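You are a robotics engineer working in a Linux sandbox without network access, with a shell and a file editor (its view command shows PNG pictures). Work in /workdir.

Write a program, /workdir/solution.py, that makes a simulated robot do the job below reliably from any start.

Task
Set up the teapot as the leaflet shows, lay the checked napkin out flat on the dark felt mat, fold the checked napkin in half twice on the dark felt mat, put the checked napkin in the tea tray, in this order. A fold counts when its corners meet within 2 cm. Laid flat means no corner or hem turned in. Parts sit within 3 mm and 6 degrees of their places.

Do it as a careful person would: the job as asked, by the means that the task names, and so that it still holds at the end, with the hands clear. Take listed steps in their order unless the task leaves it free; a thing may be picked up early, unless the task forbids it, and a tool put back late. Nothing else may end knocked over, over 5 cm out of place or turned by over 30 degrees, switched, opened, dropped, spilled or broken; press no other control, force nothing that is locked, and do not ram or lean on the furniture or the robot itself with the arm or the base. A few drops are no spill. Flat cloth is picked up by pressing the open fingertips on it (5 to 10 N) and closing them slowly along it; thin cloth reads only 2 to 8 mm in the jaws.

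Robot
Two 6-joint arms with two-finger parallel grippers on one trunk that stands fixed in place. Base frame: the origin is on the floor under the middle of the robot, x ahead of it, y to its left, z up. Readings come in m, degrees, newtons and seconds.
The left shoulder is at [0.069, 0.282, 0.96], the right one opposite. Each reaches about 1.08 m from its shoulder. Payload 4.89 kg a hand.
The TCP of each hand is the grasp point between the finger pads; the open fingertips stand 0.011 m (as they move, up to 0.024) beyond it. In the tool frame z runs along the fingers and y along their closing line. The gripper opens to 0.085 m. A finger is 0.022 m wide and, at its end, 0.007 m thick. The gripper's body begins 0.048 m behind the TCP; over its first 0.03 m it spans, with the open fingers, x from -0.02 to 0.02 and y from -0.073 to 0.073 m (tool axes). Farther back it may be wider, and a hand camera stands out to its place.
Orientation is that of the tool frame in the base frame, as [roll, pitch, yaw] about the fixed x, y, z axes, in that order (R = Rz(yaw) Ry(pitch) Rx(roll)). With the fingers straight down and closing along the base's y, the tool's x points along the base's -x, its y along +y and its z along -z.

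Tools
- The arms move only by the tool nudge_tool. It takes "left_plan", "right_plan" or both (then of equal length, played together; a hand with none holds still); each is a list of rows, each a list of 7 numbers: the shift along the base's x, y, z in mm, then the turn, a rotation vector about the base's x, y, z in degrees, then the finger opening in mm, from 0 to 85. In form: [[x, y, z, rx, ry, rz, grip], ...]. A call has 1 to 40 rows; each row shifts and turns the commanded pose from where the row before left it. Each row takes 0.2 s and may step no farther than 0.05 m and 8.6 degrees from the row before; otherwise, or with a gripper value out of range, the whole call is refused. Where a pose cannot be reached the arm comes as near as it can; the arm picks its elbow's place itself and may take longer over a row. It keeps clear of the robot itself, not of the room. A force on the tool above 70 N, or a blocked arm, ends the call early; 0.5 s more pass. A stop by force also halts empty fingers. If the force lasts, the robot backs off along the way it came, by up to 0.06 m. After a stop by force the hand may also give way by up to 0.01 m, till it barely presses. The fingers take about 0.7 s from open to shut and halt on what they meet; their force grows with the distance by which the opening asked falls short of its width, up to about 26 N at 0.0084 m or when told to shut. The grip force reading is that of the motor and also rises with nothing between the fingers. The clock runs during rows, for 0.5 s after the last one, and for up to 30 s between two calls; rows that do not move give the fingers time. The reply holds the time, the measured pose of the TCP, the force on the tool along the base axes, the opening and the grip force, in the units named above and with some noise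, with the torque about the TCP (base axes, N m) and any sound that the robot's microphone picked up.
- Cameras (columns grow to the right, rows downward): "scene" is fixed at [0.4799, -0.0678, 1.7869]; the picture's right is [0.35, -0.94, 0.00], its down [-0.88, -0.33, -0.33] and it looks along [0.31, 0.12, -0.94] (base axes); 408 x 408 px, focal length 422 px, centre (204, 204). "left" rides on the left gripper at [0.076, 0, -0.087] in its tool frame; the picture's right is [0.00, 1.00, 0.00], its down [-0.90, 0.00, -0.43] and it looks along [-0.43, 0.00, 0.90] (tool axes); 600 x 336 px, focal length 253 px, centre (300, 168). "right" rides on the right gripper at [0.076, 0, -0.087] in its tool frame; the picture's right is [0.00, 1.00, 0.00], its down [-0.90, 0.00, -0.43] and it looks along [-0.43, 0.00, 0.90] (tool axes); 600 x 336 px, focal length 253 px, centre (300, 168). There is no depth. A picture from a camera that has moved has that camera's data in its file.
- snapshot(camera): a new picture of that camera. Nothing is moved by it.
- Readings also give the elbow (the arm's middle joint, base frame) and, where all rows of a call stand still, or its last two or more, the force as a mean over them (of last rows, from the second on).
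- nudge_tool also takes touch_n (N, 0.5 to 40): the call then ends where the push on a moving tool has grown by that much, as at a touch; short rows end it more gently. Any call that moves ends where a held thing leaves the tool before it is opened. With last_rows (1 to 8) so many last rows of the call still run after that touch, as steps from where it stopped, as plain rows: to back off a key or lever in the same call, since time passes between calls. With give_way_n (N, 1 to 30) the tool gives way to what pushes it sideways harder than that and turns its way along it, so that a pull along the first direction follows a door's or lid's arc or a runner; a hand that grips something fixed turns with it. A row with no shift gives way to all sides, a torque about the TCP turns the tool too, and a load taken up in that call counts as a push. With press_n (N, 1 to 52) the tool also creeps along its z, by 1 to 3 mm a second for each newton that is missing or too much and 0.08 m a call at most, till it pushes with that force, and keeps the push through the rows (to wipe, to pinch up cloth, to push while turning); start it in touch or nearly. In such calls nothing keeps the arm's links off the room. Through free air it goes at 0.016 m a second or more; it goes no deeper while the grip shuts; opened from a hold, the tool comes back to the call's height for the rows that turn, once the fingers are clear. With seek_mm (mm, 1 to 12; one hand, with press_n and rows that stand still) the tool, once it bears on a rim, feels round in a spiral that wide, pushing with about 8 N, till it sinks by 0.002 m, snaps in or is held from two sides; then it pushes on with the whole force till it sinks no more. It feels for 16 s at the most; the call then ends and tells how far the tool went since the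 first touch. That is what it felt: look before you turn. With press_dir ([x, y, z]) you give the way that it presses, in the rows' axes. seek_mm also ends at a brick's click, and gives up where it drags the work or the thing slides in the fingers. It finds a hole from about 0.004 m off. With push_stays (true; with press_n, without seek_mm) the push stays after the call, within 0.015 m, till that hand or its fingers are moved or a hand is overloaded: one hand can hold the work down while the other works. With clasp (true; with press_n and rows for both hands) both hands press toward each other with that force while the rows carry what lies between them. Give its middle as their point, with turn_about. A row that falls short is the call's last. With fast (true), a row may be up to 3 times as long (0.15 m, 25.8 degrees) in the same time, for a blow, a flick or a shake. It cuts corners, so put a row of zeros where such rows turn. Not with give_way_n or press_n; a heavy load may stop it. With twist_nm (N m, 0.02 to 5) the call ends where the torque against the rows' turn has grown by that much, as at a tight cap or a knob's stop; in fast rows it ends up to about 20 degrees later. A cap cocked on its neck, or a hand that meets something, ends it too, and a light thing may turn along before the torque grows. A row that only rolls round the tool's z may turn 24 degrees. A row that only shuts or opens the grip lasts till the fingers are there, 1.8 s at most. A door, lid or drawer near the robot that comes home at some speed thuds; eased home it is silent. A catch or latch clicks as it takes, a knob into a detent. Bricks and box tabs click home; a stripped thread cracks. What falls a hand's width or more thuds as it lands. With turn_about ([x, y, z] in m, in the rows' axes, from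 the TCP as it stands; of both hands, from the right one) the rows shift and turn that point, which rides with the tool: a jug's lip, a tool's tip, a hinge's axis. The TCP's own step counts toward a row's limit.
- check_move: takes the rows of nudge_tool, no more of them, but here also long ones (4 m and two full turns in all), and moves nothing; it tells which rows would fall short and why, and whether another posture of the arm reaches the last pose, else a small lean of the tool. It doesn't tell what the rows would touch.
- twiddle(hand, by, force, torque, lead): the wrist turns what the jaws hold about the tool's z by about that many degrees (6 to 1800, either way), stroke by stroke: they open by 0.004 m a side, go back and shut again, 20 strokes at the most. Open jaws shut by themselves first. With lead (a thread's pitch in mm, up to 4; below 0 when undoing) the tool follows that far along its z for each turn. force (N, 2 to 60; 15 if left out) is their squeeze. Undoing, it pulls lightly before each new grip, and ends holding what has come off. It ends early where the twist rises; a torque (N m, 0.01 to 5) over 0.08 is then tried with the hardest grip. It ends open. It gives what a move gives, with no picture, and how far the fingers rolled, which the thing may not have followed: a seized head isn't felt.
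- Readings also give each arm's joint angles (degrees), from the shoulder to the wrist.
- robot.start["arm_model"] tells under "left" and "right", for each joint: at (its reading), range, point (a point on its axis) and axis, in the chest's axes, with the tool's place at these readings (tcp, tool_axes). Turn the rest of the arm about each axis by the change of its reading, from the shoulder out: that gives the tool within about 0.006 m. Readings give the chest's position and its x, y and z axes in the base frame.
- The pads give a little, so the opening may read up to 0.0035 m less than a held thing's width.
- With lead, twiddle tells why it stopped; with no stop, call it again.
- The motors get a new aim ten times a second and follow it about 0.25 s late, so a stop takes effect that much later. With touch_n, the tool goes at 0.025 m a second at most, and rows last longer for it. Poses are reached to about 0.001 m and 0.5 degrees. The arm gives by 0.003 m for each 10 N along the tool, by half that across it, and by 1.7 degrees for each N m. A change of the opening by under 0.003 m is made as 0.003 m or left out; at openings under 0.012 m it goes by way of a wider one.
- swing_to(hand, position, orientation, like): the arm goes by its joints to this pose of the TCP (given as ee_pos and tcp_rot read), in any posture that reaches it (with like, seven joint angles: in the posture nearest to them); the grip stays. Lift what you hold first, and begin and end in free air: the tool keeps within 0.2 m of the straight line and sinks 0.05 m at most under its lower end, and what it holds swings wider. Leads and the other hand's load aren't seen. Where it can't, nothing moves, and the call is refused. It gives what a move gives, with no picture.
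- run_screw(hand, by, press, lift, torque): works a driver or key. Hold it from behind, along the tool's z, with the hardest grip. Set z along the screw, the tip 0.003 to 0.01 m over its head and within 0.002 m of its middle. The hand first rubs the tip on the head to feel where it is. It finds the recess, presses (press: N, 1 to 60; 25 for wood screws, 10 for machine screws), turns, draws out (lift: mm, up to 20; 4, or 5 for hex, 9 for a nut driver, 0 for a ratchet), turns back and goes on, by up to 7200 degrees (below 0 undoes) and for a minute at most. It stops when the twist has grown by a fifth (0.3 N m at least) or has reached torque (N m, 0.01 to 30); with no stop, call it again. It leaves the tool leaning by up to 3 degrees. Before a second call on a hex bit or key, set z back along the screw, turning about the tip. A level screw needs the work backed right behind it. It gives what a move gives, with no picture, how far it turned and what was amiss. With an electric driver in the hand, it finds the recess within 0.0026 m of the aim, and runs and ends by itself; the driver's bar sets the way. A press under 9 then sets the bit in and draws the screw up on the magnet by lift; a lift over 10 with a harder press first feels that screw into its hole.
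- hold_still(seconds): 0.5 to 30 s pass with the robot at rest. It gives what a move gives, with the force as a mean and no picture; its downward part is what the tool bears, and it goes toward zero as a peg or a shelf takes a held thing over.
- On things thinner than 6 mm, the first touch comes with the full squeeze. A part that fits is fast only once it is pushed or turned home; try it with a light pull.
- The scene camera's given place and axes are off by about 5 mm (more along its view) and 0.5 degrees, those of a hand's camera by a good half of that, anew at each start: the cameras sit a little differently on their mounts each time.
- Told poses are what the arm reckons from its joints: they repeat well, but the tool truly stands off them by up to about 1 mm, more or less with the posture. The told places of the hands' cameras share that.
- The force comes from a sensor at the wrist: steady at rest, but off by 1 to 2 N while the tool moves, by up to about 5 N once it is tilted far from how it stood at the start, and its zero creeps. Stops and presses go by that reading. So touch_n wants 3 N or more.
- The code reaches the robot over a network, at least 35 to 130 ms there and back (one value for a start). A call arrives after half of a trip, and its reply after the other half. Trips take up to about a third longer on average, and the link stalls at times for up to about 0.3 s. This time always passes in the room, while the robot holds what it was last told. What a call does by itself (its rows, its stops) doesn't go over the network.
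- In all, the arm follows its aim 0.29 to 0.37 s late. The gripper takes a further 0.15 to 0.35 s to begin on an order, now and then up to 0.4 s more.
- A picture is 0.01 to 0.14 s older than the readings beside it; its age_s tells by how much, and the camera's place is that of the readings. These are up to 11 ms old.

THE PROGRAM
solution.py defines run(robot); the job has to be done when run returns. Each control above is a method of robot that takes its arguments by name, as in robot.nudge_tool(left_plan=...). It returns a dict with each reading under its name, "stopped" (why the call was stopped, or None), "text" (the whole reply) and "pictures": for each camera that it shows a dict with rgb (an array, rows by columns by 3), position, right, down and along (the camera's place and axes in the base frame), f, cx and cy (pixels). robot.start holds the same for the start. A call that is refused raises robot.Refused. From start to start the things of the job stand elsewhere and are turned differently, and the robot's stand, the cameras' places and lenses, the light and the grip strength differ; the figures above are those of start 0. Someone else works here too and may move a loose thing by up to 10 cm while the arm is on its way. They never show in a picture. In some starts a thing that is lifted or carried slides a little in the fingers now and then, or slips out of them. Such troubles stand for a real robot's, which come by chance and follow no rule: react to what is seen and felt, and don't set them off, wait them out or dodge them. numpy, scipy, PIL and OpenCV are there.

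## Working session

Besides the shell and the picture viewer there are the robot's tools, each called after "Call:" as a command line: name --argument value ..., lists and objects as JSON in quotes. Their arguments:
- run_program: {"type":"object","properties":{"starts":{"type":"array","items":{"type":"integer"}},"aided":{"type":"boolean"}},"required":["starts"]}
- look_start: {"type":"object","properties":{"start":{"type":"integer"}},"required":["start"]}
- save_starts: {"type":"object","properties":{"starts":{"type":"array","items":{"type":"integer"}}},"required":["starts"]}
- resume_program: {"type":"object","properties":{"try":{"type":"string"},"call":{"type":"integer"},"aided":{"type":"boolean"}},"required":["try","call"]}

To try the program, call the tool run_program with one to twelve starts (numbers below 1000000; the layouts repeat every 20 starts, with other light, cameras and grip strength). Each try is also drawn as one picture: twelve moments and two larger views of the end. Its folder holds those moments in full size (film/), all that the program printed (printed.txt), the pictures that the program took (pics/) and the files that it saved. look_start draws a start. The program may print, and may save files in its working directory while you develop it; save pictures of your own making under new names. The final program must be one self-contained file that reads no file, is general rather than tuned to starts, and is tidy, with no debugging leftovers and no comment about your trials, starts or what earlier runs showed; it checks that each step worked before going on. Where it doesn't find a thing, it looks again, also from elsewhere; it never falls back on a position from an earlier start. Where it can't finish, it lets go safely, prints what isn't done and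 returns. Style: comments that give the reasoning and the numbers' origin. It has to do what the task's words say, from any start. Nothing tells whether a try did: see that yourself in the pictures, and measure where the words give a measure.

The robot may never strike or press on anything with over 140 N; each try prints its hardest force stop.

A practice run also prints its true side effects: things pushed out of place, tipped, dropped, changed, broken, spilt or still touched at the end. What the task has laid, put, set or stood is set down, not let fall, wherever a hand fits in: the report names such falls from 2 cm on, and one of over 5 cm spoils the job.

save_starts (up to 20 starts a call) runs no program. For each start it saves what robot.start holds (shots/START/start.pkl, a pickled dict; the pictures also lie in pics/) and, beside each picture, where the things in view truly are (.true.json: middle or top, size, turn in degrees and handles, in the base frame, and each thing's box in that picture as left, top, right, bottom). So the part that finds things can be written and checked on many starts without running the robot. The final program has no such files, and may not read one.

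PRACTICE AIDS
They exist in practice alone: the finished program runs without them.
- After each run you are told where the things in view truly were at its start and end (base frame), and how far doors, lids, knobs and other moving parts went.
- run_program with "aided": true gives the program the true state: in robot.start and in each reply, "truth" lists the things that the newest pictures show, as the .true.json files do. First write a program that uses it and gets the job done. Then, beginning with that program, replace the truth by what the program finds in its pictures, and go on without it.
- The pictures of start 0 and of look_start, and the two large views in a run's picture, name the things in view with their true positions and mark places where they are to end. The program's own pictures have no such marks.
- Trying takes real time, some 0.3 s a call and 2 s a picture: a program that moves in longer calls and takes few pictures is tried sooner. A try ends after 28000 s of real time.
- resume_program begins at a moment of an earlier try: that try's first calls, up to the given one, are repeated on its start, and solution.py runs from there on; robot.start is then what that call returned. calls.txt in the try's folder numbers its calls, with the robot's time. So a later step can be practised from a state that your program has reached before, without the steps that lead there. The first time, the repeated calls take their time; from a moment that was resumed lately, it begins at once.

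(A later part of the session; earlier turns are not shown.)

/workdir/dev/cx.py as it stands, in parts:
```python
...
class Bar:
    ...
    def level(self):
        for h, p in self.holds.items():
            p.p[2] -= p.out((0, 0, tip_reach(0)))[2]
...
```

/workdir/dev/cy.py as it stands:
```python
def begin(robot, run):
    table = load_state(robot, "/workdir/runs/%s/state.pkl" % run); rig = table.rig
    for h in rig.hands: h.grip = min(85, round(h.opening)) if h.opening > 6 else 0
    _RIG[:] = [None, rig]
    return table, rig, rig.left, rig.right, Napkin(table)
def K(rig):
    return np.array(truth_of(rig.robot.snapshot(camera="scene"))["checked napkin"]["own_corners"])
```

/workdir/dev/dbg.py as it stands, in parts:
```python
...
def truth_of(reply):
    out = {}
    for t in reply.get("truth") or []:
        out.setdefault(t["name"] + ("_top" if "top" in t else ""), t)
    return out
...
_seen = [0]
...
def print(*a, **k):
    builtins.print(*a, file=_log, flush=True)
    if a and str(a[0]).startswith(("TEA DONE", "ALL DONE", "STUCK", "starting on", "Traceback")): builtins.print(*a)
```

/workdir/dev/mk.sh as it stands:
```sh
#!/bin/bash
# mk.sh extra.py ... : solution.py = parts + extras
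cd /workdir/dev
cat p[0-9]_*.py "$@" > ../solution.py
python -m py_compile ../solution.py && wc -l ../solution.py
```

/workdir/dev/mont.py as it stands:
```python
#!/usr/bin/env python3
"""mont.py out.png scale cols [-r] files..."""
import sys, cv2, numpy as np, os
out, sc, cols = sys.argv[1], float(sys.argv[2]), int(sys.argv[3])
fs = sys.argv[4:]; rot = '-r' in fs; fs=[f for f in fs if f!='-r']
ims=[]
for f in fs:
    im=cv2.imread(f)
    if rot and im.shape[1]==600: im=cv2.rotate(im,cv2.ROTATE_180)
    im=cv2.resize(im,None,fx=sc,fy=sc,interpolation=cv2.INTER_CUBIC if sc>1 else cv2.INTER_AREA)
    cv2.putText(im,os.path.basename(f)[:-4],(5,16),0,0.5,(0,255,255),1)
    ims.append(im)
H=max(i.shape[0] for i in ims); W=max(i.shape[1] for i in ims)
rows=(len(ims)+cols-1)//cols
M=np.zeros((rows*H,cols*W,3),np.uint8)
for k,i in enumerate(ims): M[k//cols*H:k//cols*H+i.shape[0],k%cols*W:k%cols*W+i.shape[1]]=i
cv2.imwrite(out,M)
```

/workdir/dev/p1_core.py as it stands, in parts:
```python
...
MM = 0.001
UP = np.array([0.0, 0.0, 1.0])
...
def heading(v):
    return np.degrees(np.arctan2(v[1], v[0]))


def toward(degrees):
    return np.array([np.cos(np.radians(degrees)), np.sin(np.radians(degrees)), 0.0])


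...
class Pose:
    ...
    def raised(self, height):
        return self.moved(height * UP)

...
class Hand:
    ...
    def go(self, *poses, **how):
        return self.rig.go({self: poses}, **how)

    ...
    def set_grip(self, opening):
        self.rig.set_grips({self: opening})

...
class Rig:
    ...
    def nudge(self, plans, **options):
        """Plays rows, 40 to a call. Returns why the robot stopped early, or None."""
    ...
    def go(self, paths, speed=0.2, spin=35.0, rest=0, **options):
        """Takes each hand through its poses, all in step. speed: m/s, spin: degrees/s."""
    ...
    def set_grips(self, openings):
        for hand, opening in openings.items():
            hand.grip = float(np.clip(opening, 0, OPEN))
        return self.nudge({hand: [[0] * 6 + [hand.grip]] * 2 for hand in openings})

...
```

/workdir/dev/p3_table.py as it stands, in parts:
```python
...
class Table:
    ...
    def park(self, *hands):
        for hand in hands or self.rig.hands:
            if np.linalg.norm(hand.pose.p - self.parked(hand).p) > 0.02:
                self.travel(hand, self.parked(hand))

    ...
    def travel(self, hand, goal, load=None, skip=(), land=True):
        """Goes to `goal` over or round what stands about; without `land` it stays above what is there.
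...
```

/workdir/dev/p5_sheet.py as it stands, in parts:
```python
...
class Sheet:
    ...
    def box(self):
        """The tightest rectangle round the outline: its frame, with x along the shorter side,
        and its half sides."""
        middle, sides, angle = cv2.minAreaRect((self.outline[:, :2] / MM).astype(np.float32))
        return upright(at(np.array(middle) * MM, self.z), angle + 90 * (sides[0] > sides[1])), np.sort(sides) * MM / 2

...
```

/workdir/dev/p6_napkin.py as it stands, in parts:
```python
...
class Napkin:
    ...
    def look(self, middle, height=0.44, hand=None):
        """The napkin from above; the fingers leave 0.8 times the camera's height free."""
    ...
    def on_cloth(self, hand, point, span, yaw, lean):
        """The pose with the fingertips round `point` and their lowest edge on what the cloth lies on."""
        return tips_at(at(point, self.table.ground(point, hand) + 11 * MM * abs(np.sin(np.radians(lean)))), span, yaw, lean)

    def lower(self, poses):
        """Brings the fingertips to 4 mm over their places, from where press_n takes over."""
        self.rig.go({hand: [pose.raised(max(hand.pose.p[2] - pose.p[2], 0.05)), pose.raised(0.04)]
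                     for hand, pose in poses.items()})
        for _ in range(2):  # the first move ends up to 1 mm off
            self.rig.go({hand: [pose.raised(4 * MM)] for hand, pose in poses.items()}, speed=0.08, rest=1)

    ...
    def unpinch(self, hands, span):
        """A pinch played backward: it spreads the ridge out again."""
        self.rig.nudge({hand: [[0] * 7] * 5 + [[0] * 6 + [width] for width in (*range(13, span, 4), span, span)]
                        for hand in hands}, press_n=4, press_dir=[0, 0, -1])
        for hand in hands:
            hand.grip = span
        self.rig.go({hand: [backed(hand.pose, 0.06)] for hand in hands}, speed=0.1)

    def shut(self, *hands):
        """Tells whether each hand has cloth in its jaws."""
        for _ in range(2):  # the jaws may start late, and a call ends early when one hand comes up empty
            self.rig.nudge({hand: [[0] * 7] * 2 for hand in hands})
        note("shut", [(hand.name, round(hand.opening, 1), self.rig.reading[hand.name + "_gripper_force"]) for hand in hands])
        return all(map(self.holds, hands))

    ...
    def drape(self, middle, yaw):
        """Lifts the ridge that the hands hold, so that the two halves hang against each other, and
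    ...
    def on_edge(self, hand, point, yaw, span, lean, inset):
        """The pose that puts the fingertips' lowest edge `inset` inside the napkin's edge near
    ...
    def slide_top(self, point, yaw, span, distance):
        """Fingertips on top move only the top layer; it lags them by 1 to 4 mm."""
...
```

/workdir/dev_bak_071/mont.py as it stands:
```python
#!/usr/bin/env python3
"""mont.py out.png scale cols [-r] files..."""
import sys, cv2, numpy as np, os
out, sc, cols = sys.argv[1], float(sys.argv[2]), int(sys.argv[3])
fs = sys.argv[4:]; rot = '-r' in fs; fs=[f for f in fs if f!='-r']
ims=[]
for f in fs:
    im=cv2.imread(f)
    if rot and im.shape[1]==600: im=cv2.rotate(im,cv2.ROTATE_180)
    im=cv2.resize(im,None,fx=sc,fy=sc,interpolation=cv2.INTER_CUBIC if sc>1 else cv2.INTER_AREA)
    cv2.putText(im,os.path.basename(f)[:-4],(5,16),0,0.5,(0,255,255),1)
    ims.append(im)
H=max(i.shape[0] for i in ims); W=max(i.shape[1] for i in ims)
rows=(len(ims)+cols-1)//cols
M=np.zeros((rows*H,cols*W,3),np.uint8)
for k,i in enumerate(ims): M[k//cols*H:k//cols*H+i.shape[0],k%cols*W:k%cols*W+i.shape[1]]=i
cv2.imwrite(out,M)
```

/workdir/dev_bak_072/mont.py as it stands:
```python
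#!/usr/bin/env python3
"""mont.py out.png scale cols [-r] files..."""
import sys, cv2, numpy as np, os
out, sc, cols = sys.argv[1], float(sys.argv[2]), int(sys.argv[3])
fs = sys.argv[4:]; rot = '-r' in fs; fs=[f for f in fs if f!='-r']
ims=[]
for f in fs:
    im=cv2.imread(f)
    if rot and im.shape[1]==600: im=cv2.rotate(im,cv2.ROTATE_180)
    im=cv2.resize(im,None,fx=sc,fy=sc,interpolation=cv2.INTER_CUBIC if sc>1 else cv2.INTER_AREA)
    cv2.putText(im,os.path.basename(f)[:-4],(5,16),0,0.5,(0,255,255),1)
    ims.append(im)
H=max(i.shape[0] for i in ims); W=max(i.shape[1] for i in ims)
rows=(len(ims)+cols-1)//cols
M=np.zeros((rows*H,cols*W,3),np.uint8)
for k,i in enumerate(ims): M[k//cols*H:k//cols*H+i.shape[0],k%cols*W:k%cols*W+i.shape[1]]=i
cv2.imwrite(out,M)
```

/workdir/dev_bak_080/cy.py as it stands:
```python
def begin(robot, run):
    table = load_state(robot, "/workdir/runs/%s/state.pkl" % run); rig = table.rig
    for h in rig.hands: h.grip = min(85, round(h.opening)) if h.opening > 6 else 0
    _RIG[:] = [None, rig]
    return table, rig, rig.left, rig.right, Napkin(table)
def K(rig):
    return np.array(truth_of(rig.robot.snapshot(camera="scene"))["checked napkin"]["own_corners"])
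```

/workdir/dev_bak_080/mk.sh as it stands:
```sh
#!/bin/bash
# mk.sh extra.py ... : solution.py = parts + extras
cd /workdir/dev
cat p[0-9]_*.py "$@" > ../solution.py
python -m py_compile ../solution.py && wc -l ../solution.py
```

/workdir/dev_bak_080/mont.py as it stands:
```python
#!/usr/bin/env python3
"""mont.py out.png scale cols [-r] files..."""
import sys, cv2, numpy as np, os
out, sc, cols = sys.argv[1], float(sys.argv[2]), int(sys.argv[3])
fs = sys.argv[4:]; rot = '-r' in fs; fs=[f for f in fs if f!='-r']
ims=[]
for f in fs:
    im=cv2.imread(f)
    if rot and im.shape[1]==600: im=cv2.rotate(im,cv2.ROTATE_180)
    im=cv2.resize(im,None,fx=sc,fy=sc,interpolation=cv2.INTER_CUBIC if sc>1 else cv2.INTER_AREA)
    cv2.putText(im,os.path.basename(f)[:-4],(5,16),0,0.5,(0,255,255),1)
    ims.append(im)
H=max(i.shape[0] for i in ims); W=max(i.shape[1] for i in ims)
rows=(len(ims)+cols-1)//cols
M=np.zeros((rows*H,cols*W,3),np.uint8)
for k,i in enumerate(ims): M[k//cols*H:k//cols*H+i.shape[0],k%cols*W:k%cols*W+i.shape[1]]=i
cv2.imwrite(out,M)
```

```bash
cd /workdir/dev; python brief.py 082 100 101 102 103 104 105 106 107 108 109 110 111 2>&1 | sed 's/: .*<TEA DONE/ T/' | python -c "
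import sys,re
for l in sys.stdin:
    w=l.split(); o=[]
    for x in w:
        if not o or o[-1]!=x: o.append(x)
    print(' '.join(o)[:900])
"; python f8.py 082 | cut -c1-150
```

```text
100 T 409.6> sl2.4 kite0.332 sr2.1 tip0.236 sl6.3 sl2.1 [12]0.797/24b[0,1,0,0] [13]0.968/6b[0,0,0,0] [14]0.967/8b[0,1,0,0] sl2.1+r2.1 F[16]141x284=>8(z5) sr1.8+l2.4 F[22]143x143=>13(z10) sh5,3c0.343 F[23]140x142=>13(z5) sh1,2c0.345 sr3.8 sh5,2c0.35 F[27]140x144=>10(z12) sh4,2c0.345 <ALL DONE 847.0>
101 T 355.8> sl2.8 kite0.31 sr2.1 tip0.246 sl2.1 [11]0.844/35b[1,1,0,0] [12]0.965/8b[1,0,0,0] [13]0.965/8b[0,0,0,0] sl2.1+r2.1 F[15]140x282=>6(z4) sr2.4+l3.2 F[21]141x143=>8(z7) sh3,1c0.343 F[22]141x144=>11(z6) sh0,2c0.341 sr3.8 sh2,-0c0.342 F[26]140x142=>7(z10) sh2,1c0.339 <ALL DONE 747.0>
102 T 344.4> sl2.1 kite0.326 sr2.1 tip0.243 sl2.1 [11]0.833/24b[0,0,0,0] [12]0.965/7b[0,0,0,0] [13]0.966/8b[0,0,0,0] sl2.1+r2.1 F[15]140x284=>7(z5) sr1.5+l2.1 F[21]188x190=>139(z10) <AGAIN: the corners do not meet> sl0.0 sl1.5 sl2.1 kite0.265 sl3.6 kite0.253 sl1.5 sl2.9 kite0.251 sl12.0 kite0.284 sl8.7 kite0.332 sr2.1 tip0.2 sl2.1 <STUCK TimeUp()>
103 T 328.8> sl2.0 kite0.327 sr2.0 tip0.243 sl2.0 [11]0.844/16b[1,2,0,0] [12]0.972/10b[0,1,0,0] [13]0.973/10b[0,1,0,0] sl2.0+r2.0 F[15]141x282=>7(z5) sr1.7+l2.8 F[21]143x151=>17(z10) sh4,15c0.345 F[22]140x151=>16(z8) sh2,12c0.348 sr3.9 sh5,9c0.354 F[26]142x149=>11(z12) sh4,8c0.35 <ALL DONE 705.4>
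104 T 322.2> sl2.3 kite0.303 sr2.0 tip0.211 sl2.0 [11]0.743/50b[0,1,0,0] [12]0.948/12b[0,2,0,0] [13]0.956/12b[0,1,0,0] [14]0.955/11b[0,1,0,0] [15]0.958/10b[0,0,1,0] sl2.0+r2.0 F[18]141x279=>12(z13) sr1.7+l2.3 F[24]149x153=>24(z6) sh4,14c0.345 F[25]144x152=>26(z5) sh1,10c0.343 sr1.7 F[27]145x153=>26(z7) sh4,11c0.344 F[28]145x152=>30(z5) sh4,9c0.35 sr2.0 sh14,3c0.298 F[31]142x156=>26(z8) sh13,5c0.329 F[32]143x145=>26(z6) sh2,3c0.343 sr1.7 F[34]144x146=>27(z8) sh6,3c0.351 F[35]145x146=>28(z5) sh0,3c0.342 sr1.7 F[37]144x144=>28(z8) sh4,3c0.352 F[38]144x146=>30(z5) sh0,3c0.34 sr2.0 sh12,2c0.337 F[41]142x153=>25(z8) <AGAIN: the folded napkin could not be> sl0.0 sl1.7 kite0.256 sr2.0 tip0.135 <AGAIN: it did not open into a triangl> <STUCK TimeUp()>
105 T 335.1> sl1.9 kite0.35 sr2.6 tip0.236 sl0.6 sl1.9 [12]0.782/28b[2,0,0,0] [13]0.946/9b[3,0,0,0] [14]0.97/7b[0,0,1,0] [15]0.978/5b[1,1,1,0] sl1.9+r1.9 F[18]140x281=>2(z7) sr0.0+l2.9 f2no F[23]146x261=>7(z8) <AGAIN: the corners do not meet> sl0.0 sl1.6 kite0.306 sr0.6 sr1.6 tip0.23 sl1.9 [36]0.817/24b[0,0,0,0] [37]0.938/22b[0,0,0,0] [38]0.956/14b[0,0,0,0] [39]0.961/10b[1,0,0,0] [40]0.961/10b[0,0,0,0] sl1.9+r1.9 F[42]142x284=>15(z19) sr1.6+l2.6 F[48]142x145=>23(z21) sh6,3c0.343 <STUCK TimeUp()>
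106 T 354.1> sl2.0 kite0.328 sr2.0 tip0.236 sl2.0 [11]0.806/25b[0,0,0,0] [12]0.974/7b[0,0,0,0] [13]0.975/6b[0,0,0,0] sl2.4+r2.4 F[16]143x281=>4(z3) sr1.6+l2.4 <lost None [2.4, 0.0]> <AGAIN: the napkin slipped> sl3.6 kite0.132 sl0.0 sl1.6 kite0.264 sl2.8 kite0.35 sr2.0 tip0.22 sl2.0 [36]0.7/33b[0,0,0,0] [37]0.93/10b[0,0,0,0] [38]0.961/10b[0,0,2,0] [39]0.962/11b[0,0,1,0] sl2.0+r2.0 F[41]141x283=>6(z5) <STUCK TimeUp()>
107 T 364.3> sl2.4 kite0.317 sr2.7 tip0.222 sl2.0 [11]0.813/32b[0,2,5,0] [12]0.961/4b[0,3,8,0] [13]0.966/9b[0,2,0,0] sl2.4+r2.0 F[15]142x280=>19(z19) sr2.7+l4.4 F[21]141x144=>9(z2) sh3,2c0.342 F[22]141x144=>10(z2) sh-1,2c0.338 sr5.3 sh2,2c0.345 F[26]141x144=>7(z5) sh2,1c0.338 <ALL DONE 769.6>
108 T 355.2> sl2.0 kite0.323 sr2.0 tip0.239 sl2.0 [11]0.836/38b[1,2,0,0] [12]0.962/11b[0,2,0,0] [13]0.961/12b[0,2,0,0] sl2.0+r2.0 F[15]141x281=>15(z15) sr2.0+l3.2 F[21]146x146=>14(z8) sh9,5c0.35 F[22]141x145=>15(z6) sh2,4c0.351 sr3.6 sh4,5c0.347 F[26]143x145=>10(z10) sh3,6c0.347 <ALL DONE 754.9>
109 T 297.1> sl1.5 sl2.4 kite0.299 sr2.1 tip0.227 sl0.0 sl2.1 [14]0.735/29b[0,2,0,0] [15]0.958/10b[1,2,0,0] [16]0.956/10b[1,2,0,0] sl2.1+r2.1 F[18]144x281=>9(z3) sr2.1+l2.1 F[24]143x149=>24(z5) sh6,19c0.302 <AGAIN: the folded napkin could not be> sl1.2 sl0.0 sl0.9 <AGAIN: a corner could not be pinched > sr2.1 <AGAIN: no corner was to be had as it > sl2.1 kite0.314 sr2.4 tip0.229 sl1.5 sl2.1 [41]0.691/29b[5,0,0,0] [42]0.973/6b[3,0,0,2] [43]0.973/5b[2,0,0,1] sl2.1+r2.1 <STUCK TimeUp()>
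110 T 483.3> sl2.0 kite0.361 sr2.0 tip0.242 sl2.4 [11]0.807/12OUTb[1,3,3,0] [12]0.961/6b[1,2,8,0] [13]0.971/5OUTb[1,2,14,0] [14]0.963/4b[2,1,17,0] [15]0.972/7b[0,2,10,0] [16]0.953/7b[2,2,32,0] [17]0.941/5OUTb[2,2,3,0] [18]0.963/6b[1,1,12,0] [19]0.972/7b[1,1,13,0] [20]0.958/8b[1,1,12,0] [21]0.963/4b[1,1,30,0] <AGAIN: it does not come out flat> sl1.6 kite0.357 sr2.0 tip0.235 sl10.4 sl4.4 <STUCK TimeUp()>
111 T 322.8> sl2.3 kite0.338 sr2.3 tip0.235 sl2.0 [11]0.802/29b[1,13,0,0] [12]0.952/10b[0,11,0,0] [13]0.958/11b[0,12,0,0] [14]0.958/9b[0,5,0,0] sl2.0+r2.0 F[16]140x283=>12(z7) sr2.3+l3.1 F[22]142x143=>11(z8) sh4,1c0.35 F[23]141x143=>16(z9) sh2,2c0.347 sr4.3 sh5,2c0.347 F[27]142x143=>12(z13) sh4,0c0.339 <ALL DONE 745.8>
082/100#19 skew 1.0 pred -8.6 hang [-23.5   7.   -8.5] len 0.0 off -3.7 span 114 [2.4, 1.8] [2.4, 1.8] moved [ 19.6  18.2 -13.5 -14.3] [5.1 3.6 0.1 3.
082/101#18 skew 1.5 pred -16.2 hang [-15.5  -0.5  -3. ] len -2.0 off -1.0 span 115 [3.2, 2.4] [2.8, 2.4] moved [ 18.7  11.3 -14.6 -13.8] [ 4.6 -0.6 -7
082/103#18 skew 10.0 pred -11.6 hang [-14.   13.5  -5.5] len -2.0 off 0.5 span 113 [2.8, 1.7] [2.8, 1.7] moved [ 14.3   8.3 -14.4 -17.2] [ 2.  -3.3 -3
082/104#21 skew 15.0 pred -12.9 hang [-26.  15.  -7.] len -5.5 off 0.7 span 114 [2.3, 1.7] [2.3, 1.7] moved [ 27.   13.3 -12.2 -16.6] [13.6  5.4 -3.4 
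082/105#45 skew 5.5 pred -7.4 hang [-28.5  13.5  -5.5] len 0.0 off -5.8 span 115 [2.6, 1.6] [2.6, 1.6] moved [21.9 19.  -8.3 -6.9] [ 8.3  7.1 -7.2 -7.
082/107#18 skew -2.5 pred -18.2 hang [-23.   -4.   -3.5] len -1.0 off 1.7 span 112 [4.4, 2.7] [4.1, 2.7] moved [ 15.1  13.7 -14.5 -14.4] [ 4.2  5.7 -6
082/108#18 skew 3.5 pred -11.8 hang [-29.5   7.   -2.5] len 0.0 off -1.3 span 115 [3.2, 2.0] [3.2, 2.0] moved [ 15.1  16.  -13.5 -14.2] [ 4.   6.1 -1.
082/109#21 skew 8.5 pred -11.4 hang [-47.5  10.5  -8.5] len -6.0 off -1.5 span 115 [2.1, 2.1] [2.1, 2.1] moved [ 17.8  20.7 -14.9 -14.9] [-0.8  3.7 -3
082/111#19 skew -0.5 pred -12.5 hang [-25.    1.   -9.5] len -0.5 off -0.8 span 112 [3.1, 2.3] [2.7, 2.3] moved [ 18.7  15.9  -9.8 -12.6] [  4.5   4.7
[  4.67 -12.29  -1.89  -1.25   7.    -5.94] [5.31 3.16 2.2  2.2  6.45 2.44]
[[ 1.    0.31 -0.71  0.1   0.88 -0.18]
 [ 0.31  1.    0.16 -0.81  0.71 -0.47]
 [-0.71  0.16  1.   -0.38 -0.38  0.28]
 [ 0.1  -0.81 -0.38  1.   -0.32  0.21]
 [ 0.88  0.71 -0.38 -0.32  1.   -0.28]
 [-0.18 -0.47  0.28  0.21 -0.28  1.  ]]
```

```bash
cd /workdir/runs; for s in 101 107 111 108 100 109 103 104 106 102 105; do echo -n "$s: "; grep -m3 -E "^edge right|^shut.*right.*left" 082_start$s/log.txt | head -2 | tr '\n' ' '; echo; done; F=""; for s in 101 107 111 109 104 106 102 105; do f=$(ls 082_start$s/*f2*.png | sed -n 2p); c=$(ls 082_start$s/*close.png | awk -v f=$(basename $f | cut -c1-2) -F/ '{n=substr($2,1,2)+0; if (n==f-3) print}'); F="$F $c $f"; done; echo $F; python ../dev/mont.py /workdir/v/a.png 1 4 $F; cat ../dev/f9.py | head -40
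```

```text
101: edge right [-1.0606 -0.4347 -0.0662] shut [('right', 2.4, 37.6), ('left', 3.2, 37.7)] 
107: edge right [1.9575 2.4105 2.7985] shut [('right', 2.7, 20.2), ('left', 4.4, 19.4)] 
111: edge right [-1.5151 -0.41   -0.0311] shut [('right', 2.3, 23.7), ('left', 3.1, 5.3)] 
108: edge right [1.3066 1.7231 1.9809] shut [('right', 2.0, 8.2), ('left', 3.2, 9.9)] 
100: edge right [-0.914  -0.0188  0.4915] shut [('right', 1.8, 33.9), ('left', 2.4, 34.2)] 
109: edge right [0.349  0.8728 1.6652] shut [('right', 2.1, 4.6), ('left', 2.1, 42.6)] 
103: edge right [0.1312 0.7297 1.3989] shut [('right', 1.7, 37.7), ('left', 2.8, 37.5)] 
104: edge right [-3.201  -2.0867 -1.4762] shut [('right', 1.7, 32.8), ('left', 2.3, 35.9)] 
106: edge right [2.0104 2.7584 3.1025] shut [('right', 1.6, 0.1), ('left', 2.4, 31.7)] 
102: edge right [0.5401 1.0955 2.3934] shut [('right', 1.5, 35.5), ('left', 2.1, 28.6)] 
105: edge right [1.0804 1.5676 2.1858] shut [('right', 0.0, 30.2), ('left', 2.9, 40.2)] 
082_start101/16close.png 082_start101/19f2.png 082_start107/16close.png 082_start107/19f2.png 082_start111/17close.png 082_start111/20f2.png 082_start109/19close.png 082_start109/22f2.png 082_start104/19close.png 082_start104/22f2.png 082_start106/17close.png 082_start106/20f2.png 082_start102/16close.png 082_start102/19f2.png 082_start105/19close.png 082_start105/22f2no.png
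import re,ast,glob,sys,numpy as np
np.set_printoptions(suppress=True,precision=1,linewidth=200)
rows=[]
for f in sorted(sum([glob.glob(f'/workdir/runs/{r}_*/log.txt') for r in sys.argv[1:]],[])):
    L=open(f).read().split('\n'); e={}
    for i,l in enumerate(L):
        if l.startswith('edge '): e[l.split()[1]]=float(re.findall(r'-?[\d.]+',l)[1])
        if l.startswith('cal left'): mz=re.findall(r'-?[\d.]+',l)[1:4]
        m=re.match(r'(\d+)(\w+) t ([\d.]+) .*?K (\[\[.*?\]\])( tips (\[\[.*?\]\]))?( w (\[.*?\]))?',l)
        if not m: continue
        K=np.array(ast.literal_eval(m[4]),float)
        if m[2]=='close': Kc=K
        if m[2]=='look': Kf=K
        if m[2] in('f2','f2no'):
            T=np.array(ast.literal_eval(m[6]),float); a=T[0]-T[1]; a[2]=0; span=np.linalg.norm(a); a/=span; b=np.array([a[1],-a[0],0])
            o=np.argsort(Kc@b); idx=[]
            for pair in (o[:2],o[2:]):
                z=Kc[pair][:,2]+(Kc-Kf)[pair]@a*-1; low,top=pair[np.argsort(z)]; idx+= [low,top]
            P=Kc[idx]; low=(P[0]+P[2])/2@a; top=(P[1]+P[3])/2@a; fe=T[0]@a+10.5
            w=ast.literal_eval(m[8])
            rows.append((low-fe,f.split('/')[-2].replace('_start','/')+'#'+m[1],'prot %.1f'%(low-top),w,'edge',e,mz,(K-Kc)[idx]@b))
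for r in sorted(rows,key=lambda r:r[0]): print('%.1f'%r[0],*r[1:])
```

View /workdir/v/a.png

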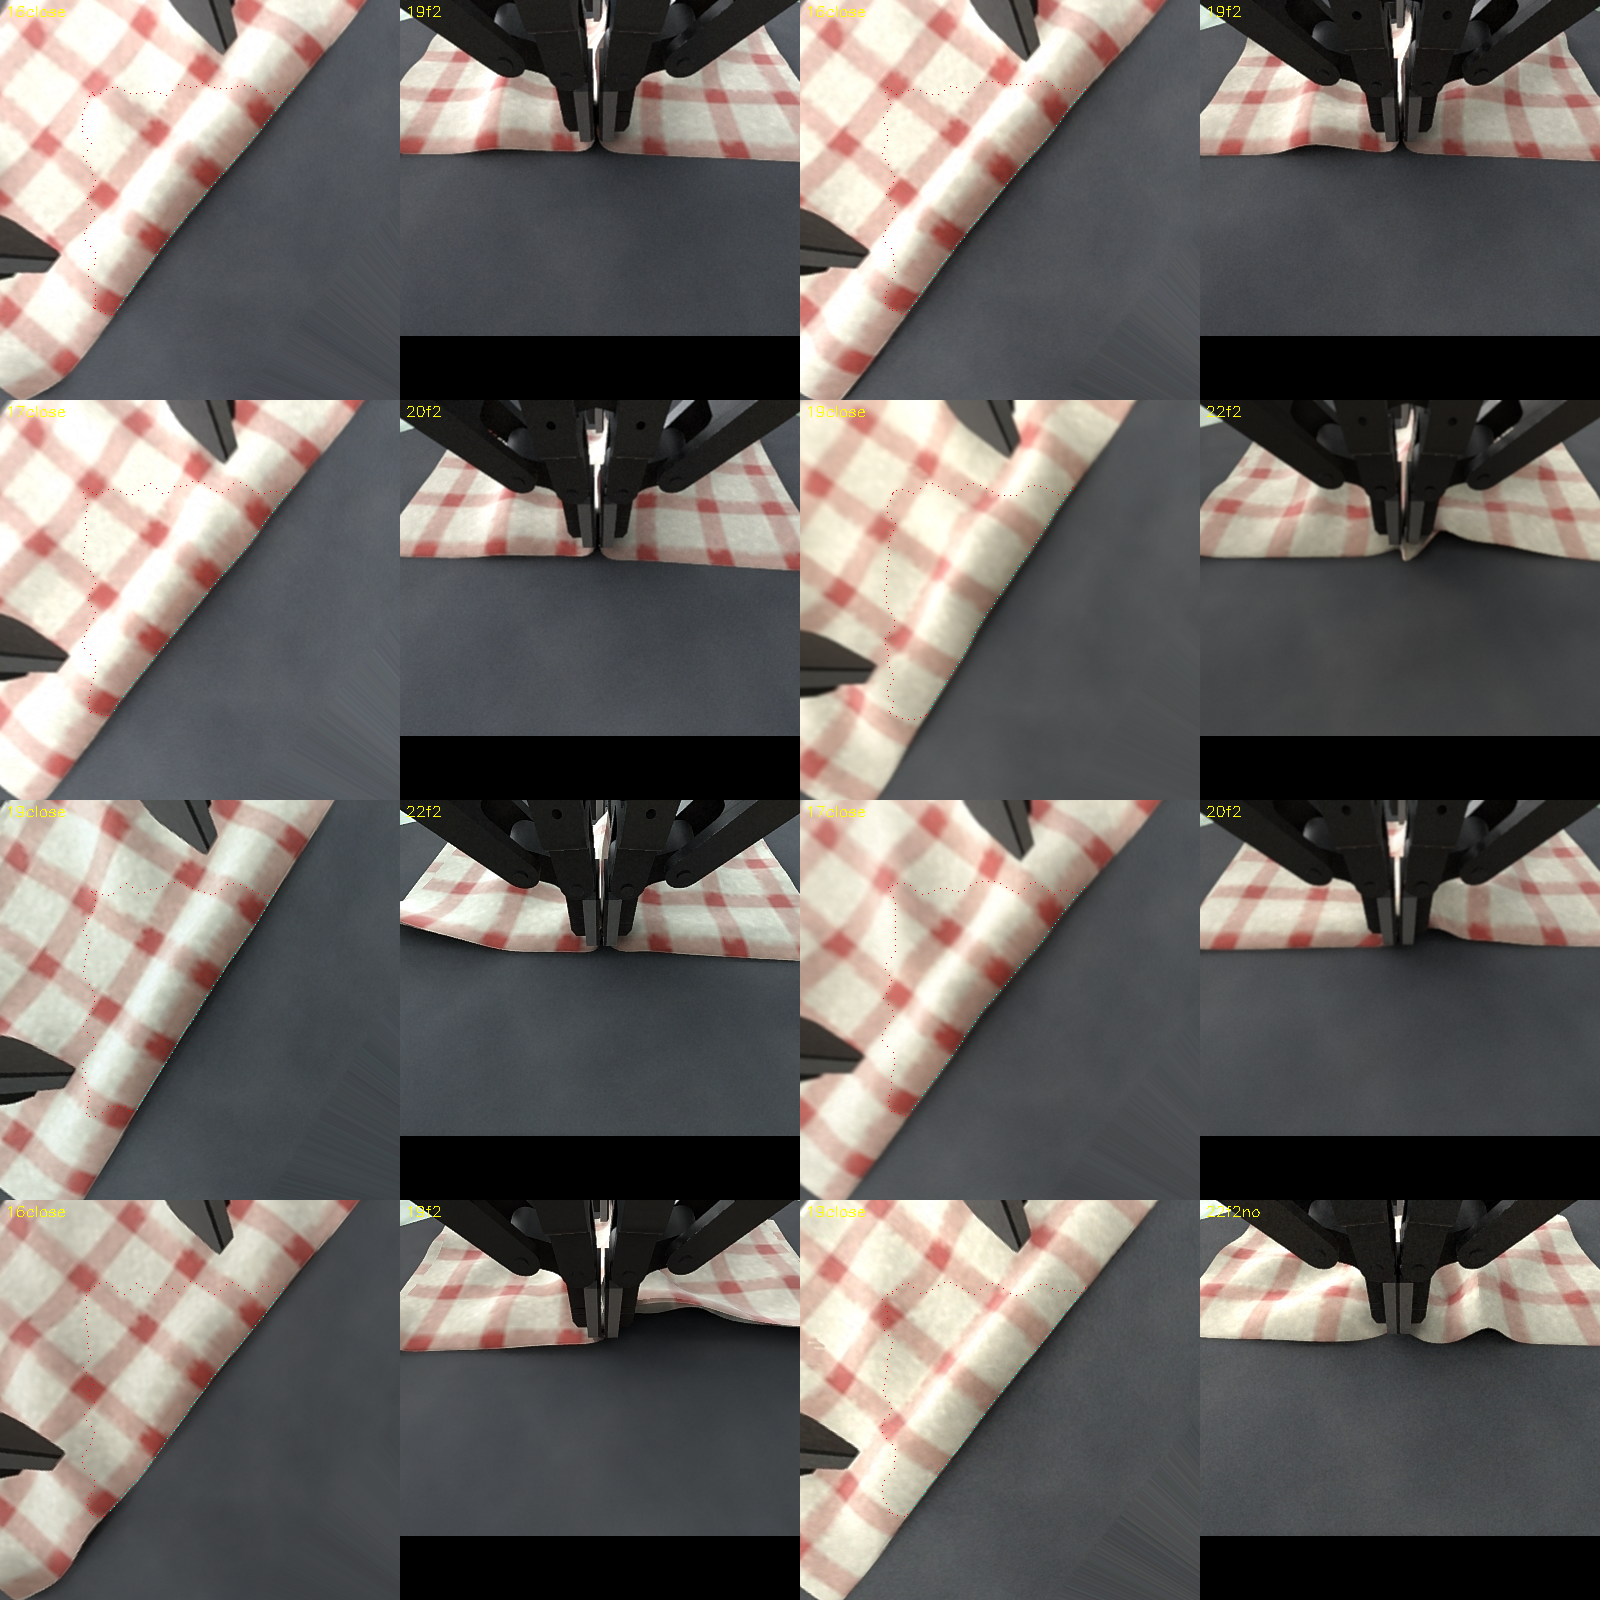

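```bash
cd /workdir/dev; grep -E "^15look|^16close" ../runs/082_start102/log.txt | cut -c1-140; grep -n -E "^3[01][0-9] " ../runs/082_start102/calls.txt | head -0; awk '$2>608 && $2<650' ../runs/082_start102/calls.txt | tr '\n' ';'; grep -E "^feel|^margins" ../runs/082_start102/log.txt; cat res.sh; cat e10.py | head -30
```

```text
15look t 612.1 open 0.53 top 0.753 K [[741, 133, 746], [960, -37, 744], [962, -42, 749], [745, 129, 746]] near 7.0 all 282.0
16close t 627.0 open 0.53 top 0.753 K [[741, 133, 746], [960, -37, 744], [961, -41, 749], [745, 129, 747]] near 6.0 all 281.0
307 611.0 s nudge_tool;308 612.1 s nudge_tool;309 612.2 s snapshot;310 613.9 s nudge_tool;311 616.3 s nudge_tool;312 617.2 s nudge_tool;313 618.7 s nudge_tool;314 619.9 s nudge_tool;315 622.8 s nudge_tool;316 624.1 s nudge_tool;317 625.9 s nudge_tool;318 627.0 s nudge_tool;319 627.1 s snapshot;320 628.9 s nudge_tool;321 633.5 s nudge_tool;322 633.6 s snapshot;323 635.4 s nudge_tool;324 636.3 s nudge_tool;325 637.9 s nudge_tool;326 639.0 s nudge_tool;327 643.1 s nudge_tool;328 644.2 s nudge_tool;329 646.0 s nudge_tool;330 647.1 s nudge_tool;331 647.2 s snapshot;332 647.4 s snapshot;333 648.9 s nudge_tool;feel left 741.853 742.383 [ 0.1 -0.1  4.1] 0.0
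feel right 743.099 743.351 [-1.6 -1.   4.8] 0.0
margins [13.2816 15.4734]
#!/bin/bash
d=$(ls -d /workdir/runs/* | tail -1); echo $d; cut -c1-200 $d/log.txt; cd $d; python /workdir/dev/mont.py /workdir/v/a.png ${1:-0.5} ${2:-4} $(ls [0-9]*_*.png | sort)
class TimeUp(Exception): pass
_nudge = Rig.nudge
LIMIT = 1900
def _limited(self, plans, **o):
    if self.reading["time_s"] > LIMIT: raise TimeUp()
    return _nudge(self, plans, **o)
Rig.nudge = _limited
def run(robot):
    import traceback
    global NIPS
    rig = Rig(robot); table = Table(rig)
    V = [(32, 11, 15), (28, 12, 20), (34, 10, 26)]
    k = int(abs(robot.start["pictures"]["scene"]["position"][0]) * 1e4)
    try:
        table.survey()
        TeaSet(table).set_up()
        save_state(table)
        print("TEA DONE", rig.reading["time_s"])
        n = Napkin(table)
        for hand in n.hands: n.feel(hand)
        while True:
            try:
                sheet = n.fold_twice(n.fold_once(n.flatten()))
                k += 1; NIPS = V[k % 3], (34, 10, 26), (37, 8, 20)
                n.stow(sheet)
                print("ALL DONE", rig.reading["time_s"])
            except Setback as setback:
                print("starting on the napkin again:", setback)
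                n.put_down()
    except (Stuck, TimeUp) as e:
```

```bash
cd /workdir/dev; cat > f2x.py <<'EOF'
def pic(rig, label):
    _seen[0] += 1
    b = rig.robot.snapshot(camera="right")
    ib = b["pictures"]["right"]["rgb"][::-1, ::-1, ::-1]
    cv2.imwrite("%02d_%s.png" % (_seen[0], label), cv2.resize(np.ascontiguousarray(ib[70:200, 170:430]), None, fx=1.54, fy=1.54, interpolation=cv2.INTER_CUBIC))
    t = truth_of(b).get("checked napkin")
    K = np.array(t["own_corners"])
    print(_seen[0], label, "w %.1f" % rig.right.opening, "top", t["top_z"], (K * 1000).round().astype(int).tolist(), rig.right.force)
def crease(n, point, yaw, spans=(48, 20), press=8):
    R = n.right
    for span in spans:
        pose = n.on_cloth(R, point + 0.006 * toward(yaw), span, yaw, 0).raised(4 * MM)
        R.set_grip(span); n.table.travel(R, pose.raised(0.012))
        R.go(pose, speed=0.05, rest=1)
        n.rig.nudge({R: [[0] * 6 + [span]] * 8}, press_n=press, press_dir=[0, 0, -1])
        R.go(pose.raised(0.012), speed=0.08)
def trial(n, point, yaw, span=48, lean=10, inset=2.5, slide=0, press=5, creased=False, label="t", undo=True):
    R, rig = n.right, n.rig
    print("==", label, dict(span=span, lean=lean, inset=inset, slide=slide, press=press, creased=creased))
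    if creased: crease(n, point, yaw)
    pose = n.on_edge(R, point, yaw, span, lean, inset * MM)
    R.set_grip(span); n.lower({R: pose}); pic(rig, label + "low")
    k = int(np.ceil(slide / 2))
    rows = [[0] * 6 + [span]] * 5 + [[*(-slide / max(k, 1) * toward(yaw)), 0, 0, 0, span]] * k + [[0] * 6 + [span]]
    rig.nudge({R: rows}, press_n=press, press_dir=[0, 0, -1], push_stays=True); pic(rig, label + "down")
    widths = np.linspace(span, 17, int((span - 17) / 4) + 1)
    rig.nudge({R: [[0] * 6 + [span]] * 2 + [[0] * 6 + [w] for w in widths[1:]] + [[0] * 6 + [17]] * 3}, press_n=press, press_dir=[0, 0, -1])
    pic(rig, label + "w17")
    R.grip = 0
    rig.nudge({R: [[0, 0, 4, 0, 0, 0, 17], [0] * 6 + [17]]})
    n.shut(R); pic(rig, label + "shut")
    if undo: n.unpinch([R], span)
def halved_frame(n):
    sheet = n.look(n.mat.p + (-0.02, 0.02, 0), 0.36, n.right)
    frame, half = sheet.box()
    across = frame.R[:, 0] * np.sign(frame.R[:, 0] @ toward(n.slant))
    return frame.p - half[0] * across, across, np.cross(UP, across)
EOF
cat > e13.py <<'EOF'
RUN = "082_start102"
def run(robot):
    import traceback
    try:
        table, rig, L, R, n = begin(robot, RUN)
        table.level[L], table.level[R] = 0.74288, 0.74385
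        table.park(L)
        fold, across, along = halved_frame(n); yaw = heading(across)
        trial(n, fold, yaw, inset=2.5, slide=6, creased=True, label="A")
        trial(n, fold + 0.085 * along, yaw, inset=4, slide=14, label="B")
        trial(n, fold - 0.085 * along, yaw, inset=2.5, creased=True, label="C")
    except Exception:
        print(traceback.format_exc())
EOF
./mk.sh dbg.py cy.py f2x.py e13.py
```

```text
2251 ../solution.py
```

Call:
resume_program --try "082_start102" --call 309 --aided true

```text
start 102: the program ran to its end; ended at 724 s after 78 calls; force stops 0; side effects: none; picture: runs/083_start102/film.png
truly, at the start (base frame, m): tealight glass middle [0.927, -0.132, 0.749], turned 135.0 degrees; tealight middle [0.686, -0.18, 0.751], turned -68.0 degrees; warmer cross middle [0.661, -0.021, 0.75], turned 125.0 degrees; teapot middle [0.962, -0.008, 0.781], turned 20.0 degrees; tea infuser middle [0.807, -0.158, 0.773], turned 4.0 degrees; teapot lid middle [0.793, -0.004, 0.759], turned -169.0 degrees; checked napkin middle [0.885, 0.279, 0.758], its own corners [[0.853, 0.394, 0.741], [0.839, 0.276, 0.743], [0.888, 0.16, 0.741], [0.915, 0.322, 0.741]], 32% lying open; dark felt mat top [0.828, -0.03, 0.743], turned 180.0 degrees; tea tray top [0.843, -0.36, 0.746], turned 180.0 degrees; tea tray middle [0.843, -0.36, 0.752], turned -90.0 degrees; tea warmer middle [0.971, -0.36, 0.768], turned -90.0 degrees
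truly, at the end (base frame, m): tealight glass middle [0.971, -0.36, 0.758], turned 120.0 degrees; tealight middle [0.97, -0.36, 0.764], turned -99.0 degrees; warmer cross middle [0.97, -0.36, 0.789], turned 90.0 degrees; teapot middle [0.971, -0.36, 0.834], turned -89.0 degrees; tea infuser middle [0.972, -0.361, 0.852], turned -12.0 degrees; teapot lid middle [0.973, -0.361, 0.891], turned 166.0 degrees; checked napkin middle [0.789, -0.022, 0.746], its own corners [[0.704, 0.102, 0.744], [0.938, -0.044, 0.744], [0.939, -0.051, 0.747], [0.709, 0.102, 0.744]], 49% lying open; dark felt mat top [0.828, -0.03, 0.743], turned 180.0 degrees; tea tray top [0.843, -0.36, 0.746], turned 180.0 degrees; tea tray middle [0.843, -0.36, 0.752], turned -90.0 degrees; tea warmer middle [0.971, -0.36, 0.768], turned -90.0 degrees; tea set leaflet middle [1.184, -0.063, 0.873], turned -90.0 degrees
```

```bash
cd /workdir/dev; ./res.sh 1 4 | grep -v close
```

```text
/workdir/runs/083_start102
01look t 615.5 open 0.53 top 0.753 K [[741, 133, 746], [960, -37, 744], [962, -42, 749], [745, 129, 746]] near 7.0 all 282.0
== A {'span': 48, 'lean': 10, 'inset': 2.5, 'slide': 6, 'press': 5, 'creased': True}
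edge right [-0.0244  1.2541  1.7627]
3 Alow w 48.5 top 0.753 [[741, 133, 746], [960, -37, 744], [962, -42, 749], [745, 129, 746]] [ 0.4 -0.8  1.5]
4 Adown w 48.5 top 0.753 [[741, 131, 746], [958, -37, 744], [959, -41, 749], [746, 127, 747]] [1.4 0.9 4.9]
5 Aw17 w 16.7 top 0.759 [[733, 120, 746], [951, -46, 744], [951, -51, 749], [738, 115, 747]] [0.  0.3 5.1]
shut [('right', 1.5, 25.7)]
6 Ashut w 1.5 top 0.766 [[730, 116, 746], [948, -47, 744], [946, -51, 750], [735, 110, 746]] [ 0.5 -0.1  1.5]
== B {'span': 48, 'lean': 10, 'inset': 4, 'slide': 14, 'press': 5, 'creased': False}
edge right [-14.7787 -12.4363  -9.6528]
8 Blow w 48.1 top 0.761 [[729, 121, 745], [948, -46, 744], [949, -50, 748], [735, 115, 746]] [-0.4 -0.7  1.1]
9 Bdown w 48.5 top 0.763 [[718, 113, 746], [946, -44, 744], [946, -47, 747], [722, 107, 747]] [1.2 1.1 4.5]
10 Bw17 w 16.7 top 0.766 [[709, 110, 744], [944, -41, 744], [943, -44, 748], [712, 103, 745]] [-0.3 -0.9  5.2]
shut [('right', 2.5, 36.0)]
11 Bshut w 2.5 top 0.769 [[698, 102, 744], [938, -39, 744], [937, -41, 749], [701, 99, 745]] [ 0.1 -0.2  0.8]
== C {'span': 48, 'lean': 10, 'inset': 2.5, 'slide': 0, 'press': 5, 'creased': True}
edge right [-16.4245 -15.2005 -14.5969]
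13 Clow w 48.1 top 0.763 [[700, 105, 744], [938, -39, 744], [937, -41, 749], [704, 106, 744]] [ 0.4 -0.3  0.8]
14 Cdown w 48.5 top 0.763 [[700, 105, 744], [938, -39, 744], [937, -41, 749], [704, 106, 744]] [ 0.  -0.9  5.3]
15 Cw17 w 17.3 top 0.762 [[703, 102, 745], [938, -41, 744], [937, -49, 744], [708, 103, 746]] [-0.4 -0.8  4.8]
shut [('right', 1.5, 36.1)]
16 Cshut w 1.5 top 0.767 [[704, 102, 744], [937, -45, 744], [936, -55, 744], [709, 102, 745]] [ 0.  -0.8  0.6]
```

View /workdir/v/a.png

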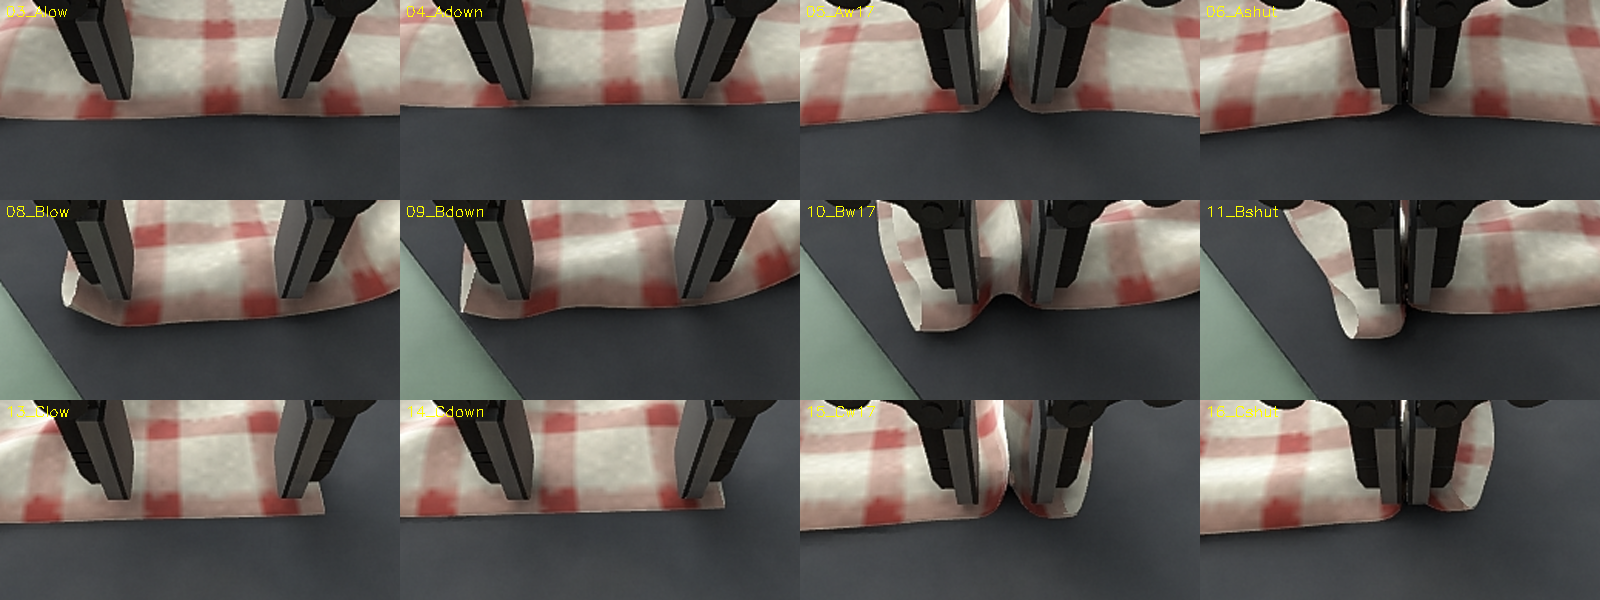

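```bash
cd /workdir/dev; cat >> f2x.py <<'EOF'
def pic2(rig, label):
    _seen[0] += 1
    ims = []
    for cam in "right", "left":
        b = rig.robot.snapshot(camera=cam)
        ib = b["pictures"][cam]["rgb"][::-1, ::-1, ::-1]
        ims.append(cv2.resize(np.ascontiguousarray(ib[70:190, 190:410]), None, fx=1.45, fy=1.45, interpolation=cv2.INTER_CUBIC))
    cv2.imwrite("%02d_%s.png" % (_seen[0], label), np.vstack(ims))
    t = truth_of(b).get("checked napkin")
    K = np.array(t["own_corners"])
    print(_seen[0], label, "w %.1f %.1f" % (rig.right.opening, rig.left.opening), "top", t["top_z"], (K * 1000).round().astype(int).tolist(), rig.right.force, "D", (np.linalg.norm(K[:, None] - K, axis=2).max() * 1000).round())
def duo(n, back=9, span=48, lean=10, inset=2.5, linset=1.3, slide=0, press=5, creased=False, shift=5, low=17, lift=4, drape=True, label="t"):
    L, R, rig = n.left, n.right, n.rig
    print("==", label, dict(back=back, span=span, lean=lean, inset=inset, slide=slide, press=press, creased=creased, low=low, lift=lift))
    sheet = n.look(n.mat.p + (-0.02, 0.02, 0), 0.36, R)
    frame, half = sheet.box()
    across = frame.R[:, 0] * np.sign(frame.R[:, 0] @ toward(n.slant)); yaw = heading(across)
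    fold, hem = frame.p - half[0] * across, frame.p + half[0] * across
    if back: n.slide_top(fold + 0.035 * across, yaw, 70, -back * MM)
    fold += shift * MM * np.cross(UP, across)
    if creased: crease(n, fold, yaw)
    poses = {R: n.on_edge(R, fold, yaw, span, lean, inset * MM), L: n.on_edge(L, hem, heading(-across), span, 17, linset * MM)}
    rig.set_grips({h: span for h in poses}); n.lower(poses)
    P = dict(press_n=press, press_dir=[0, 0, -1])
    k = int(np.ceil(slide / 2)); z = [0] * 6
    rig.nudge({h: [z + [span]] * 5 + [[*(-slide / max(k, 1) * toward(yaw) * (h is R)), 0, 0, 0, span]] * k + [z + [span]] for h in poses}, push_stays=True, **P); pic2(rig, label + "down")
    widths = np.linspace(span, low, int((span - low) / 4) + 1); m = len(widths) // 2
    rig.nudge({h: [z + [span]] * 2 + [z + [w] for w in widths[1:m + 1]] + [z + [widths[m]]] for h in poses}, push_stays=True, **P); pic2(rig, label + "half")
    rig.nudge({h: [z + [widths[m]]] + [z + [w] for w in widths[m + 1:]] + [z + [low]] * 3 for h in poses}, **P); pic2(rig, label + "low")
    for h in poses: h.grip = 0
    rig.nudge({h: [[0, 0, lift, 0, 0, 0, low], z + [low]] for h in poses}); pic2(rig, label + "lift")
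    ok = n.shut(*poses); pic2(rig, label + "shut")
    if drape and ok:
        middle = n.mat.p - (0, 0.045 + 0.3 * n.mat.p[1], 0)
        n.drape(middle, 0); n.look(middle, 0.29)
    elif not drape: n.unpinch(n.hands, span)
def start102(robot):
    table, rig, L, R, n = begin(robot, "082_start102")
    table.level[L], table.level[R] = 0.74288, 0.74385
    table.park(L)
    return n
EOF
cat > t.sh <<'EOF'
#!/bin/bash
# t.sh 'python statements'
cat > /workdir/dev/e13.py <<EOT
def run(robot):
    import traceback
    try:
        n = start102(robot)
        $1
    except Exception:
        print(traceback.format_exc())
EOT
cd /workdir/dev; ./mk.sh dbg.py cy.py f2x.py e13.py
EOF
chmod +x t.sh; ./t.sh 'duo(n, drape=False, label="A"); duo(n, back=0, drape=False, label="B", inset=6)'
```

```text
2286 ../solution.py
```

Call:
resume_program --try "082_start102" --call 309 --aided true

```text
start 102: the program ran to its end; ended at 701 s after 70 calls; force stops 0; side effects: none; picture: runs/084_start102/film.png
truly, at the start (base frame, m): tealight glass middle [0.927, -0.132, 0.749], turned 135.0 degrees; tealight middle [0.686, -0.18, 0.751], turned -68.0 degrees; warmer cross middle [0.661, -0.021, 0.75], turned 125.0 degrees; teapot middle [0.962, -0.008, 0.781], turned 20.0 degrees; tea infuser middle [0.807, -0.158, 0.773], turned 4.0 degrees; teapot lid middle [0.793, -0.004, 0.759], turned -169.0 degrees; checked napkin middle [0.885, 0.279, 0.758], its own corners [[0.853, 0.394, 0.741], [0.839, 0.276, 0.743], [0.888, 0.16, 0.741], [0.915, 0.322, 0.741]], 32% lying open; dark felt mat top [0.828, -0.03, 0.743], turned 180.0 degrees; tea tray top [0.843, -0.36, 0.746], turned 180.0 degrees; tea tray middle [0.843, -0.36, 0.752], turned -90.0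 degrees; tea warmer middle [0.971, -0.36, 0.768], turned -90.0 degrees
truly, at the end (base frame, m): tealight glass middle [0.971, -0.36, 0.758], turned 120.0 degrees; warmer cross middle [0.97, -0.36, 0.789], turned 90.0 degrees; teapot middle [0.971, -0.36, 0.834], turned -89.0 degrees; tea infuser middle [0.972, -0.361, 0.852], turned -12.0 degrees; teapot lid middle [0.973, -0.361, 0.891], turned 166.0 degrees; checked napkin middle [0.808, -0.005, 0.746], its own corners [[0.749, 0.127, 0.745], [0.948, -0.043, 0.744], [0.95, -0.049, 0.748], [0.747, 0.125, 0.746]], 49% lying open; dark felt mat top [0.828, -0.03, 0.743], turned 180.0 degrees; tea tray top [0.843, -0.36, 0.746], turned 180.0 degrees; tea tray middle [0.843, -0.36, 0.752], turned -90.0 degrees; tea set leaflet middle [1.184, -0.063, 0.873], turned -90.0 degrees; tea warmer middle [0.971, -0.36, 0.768], turned -90.0 degrees
```

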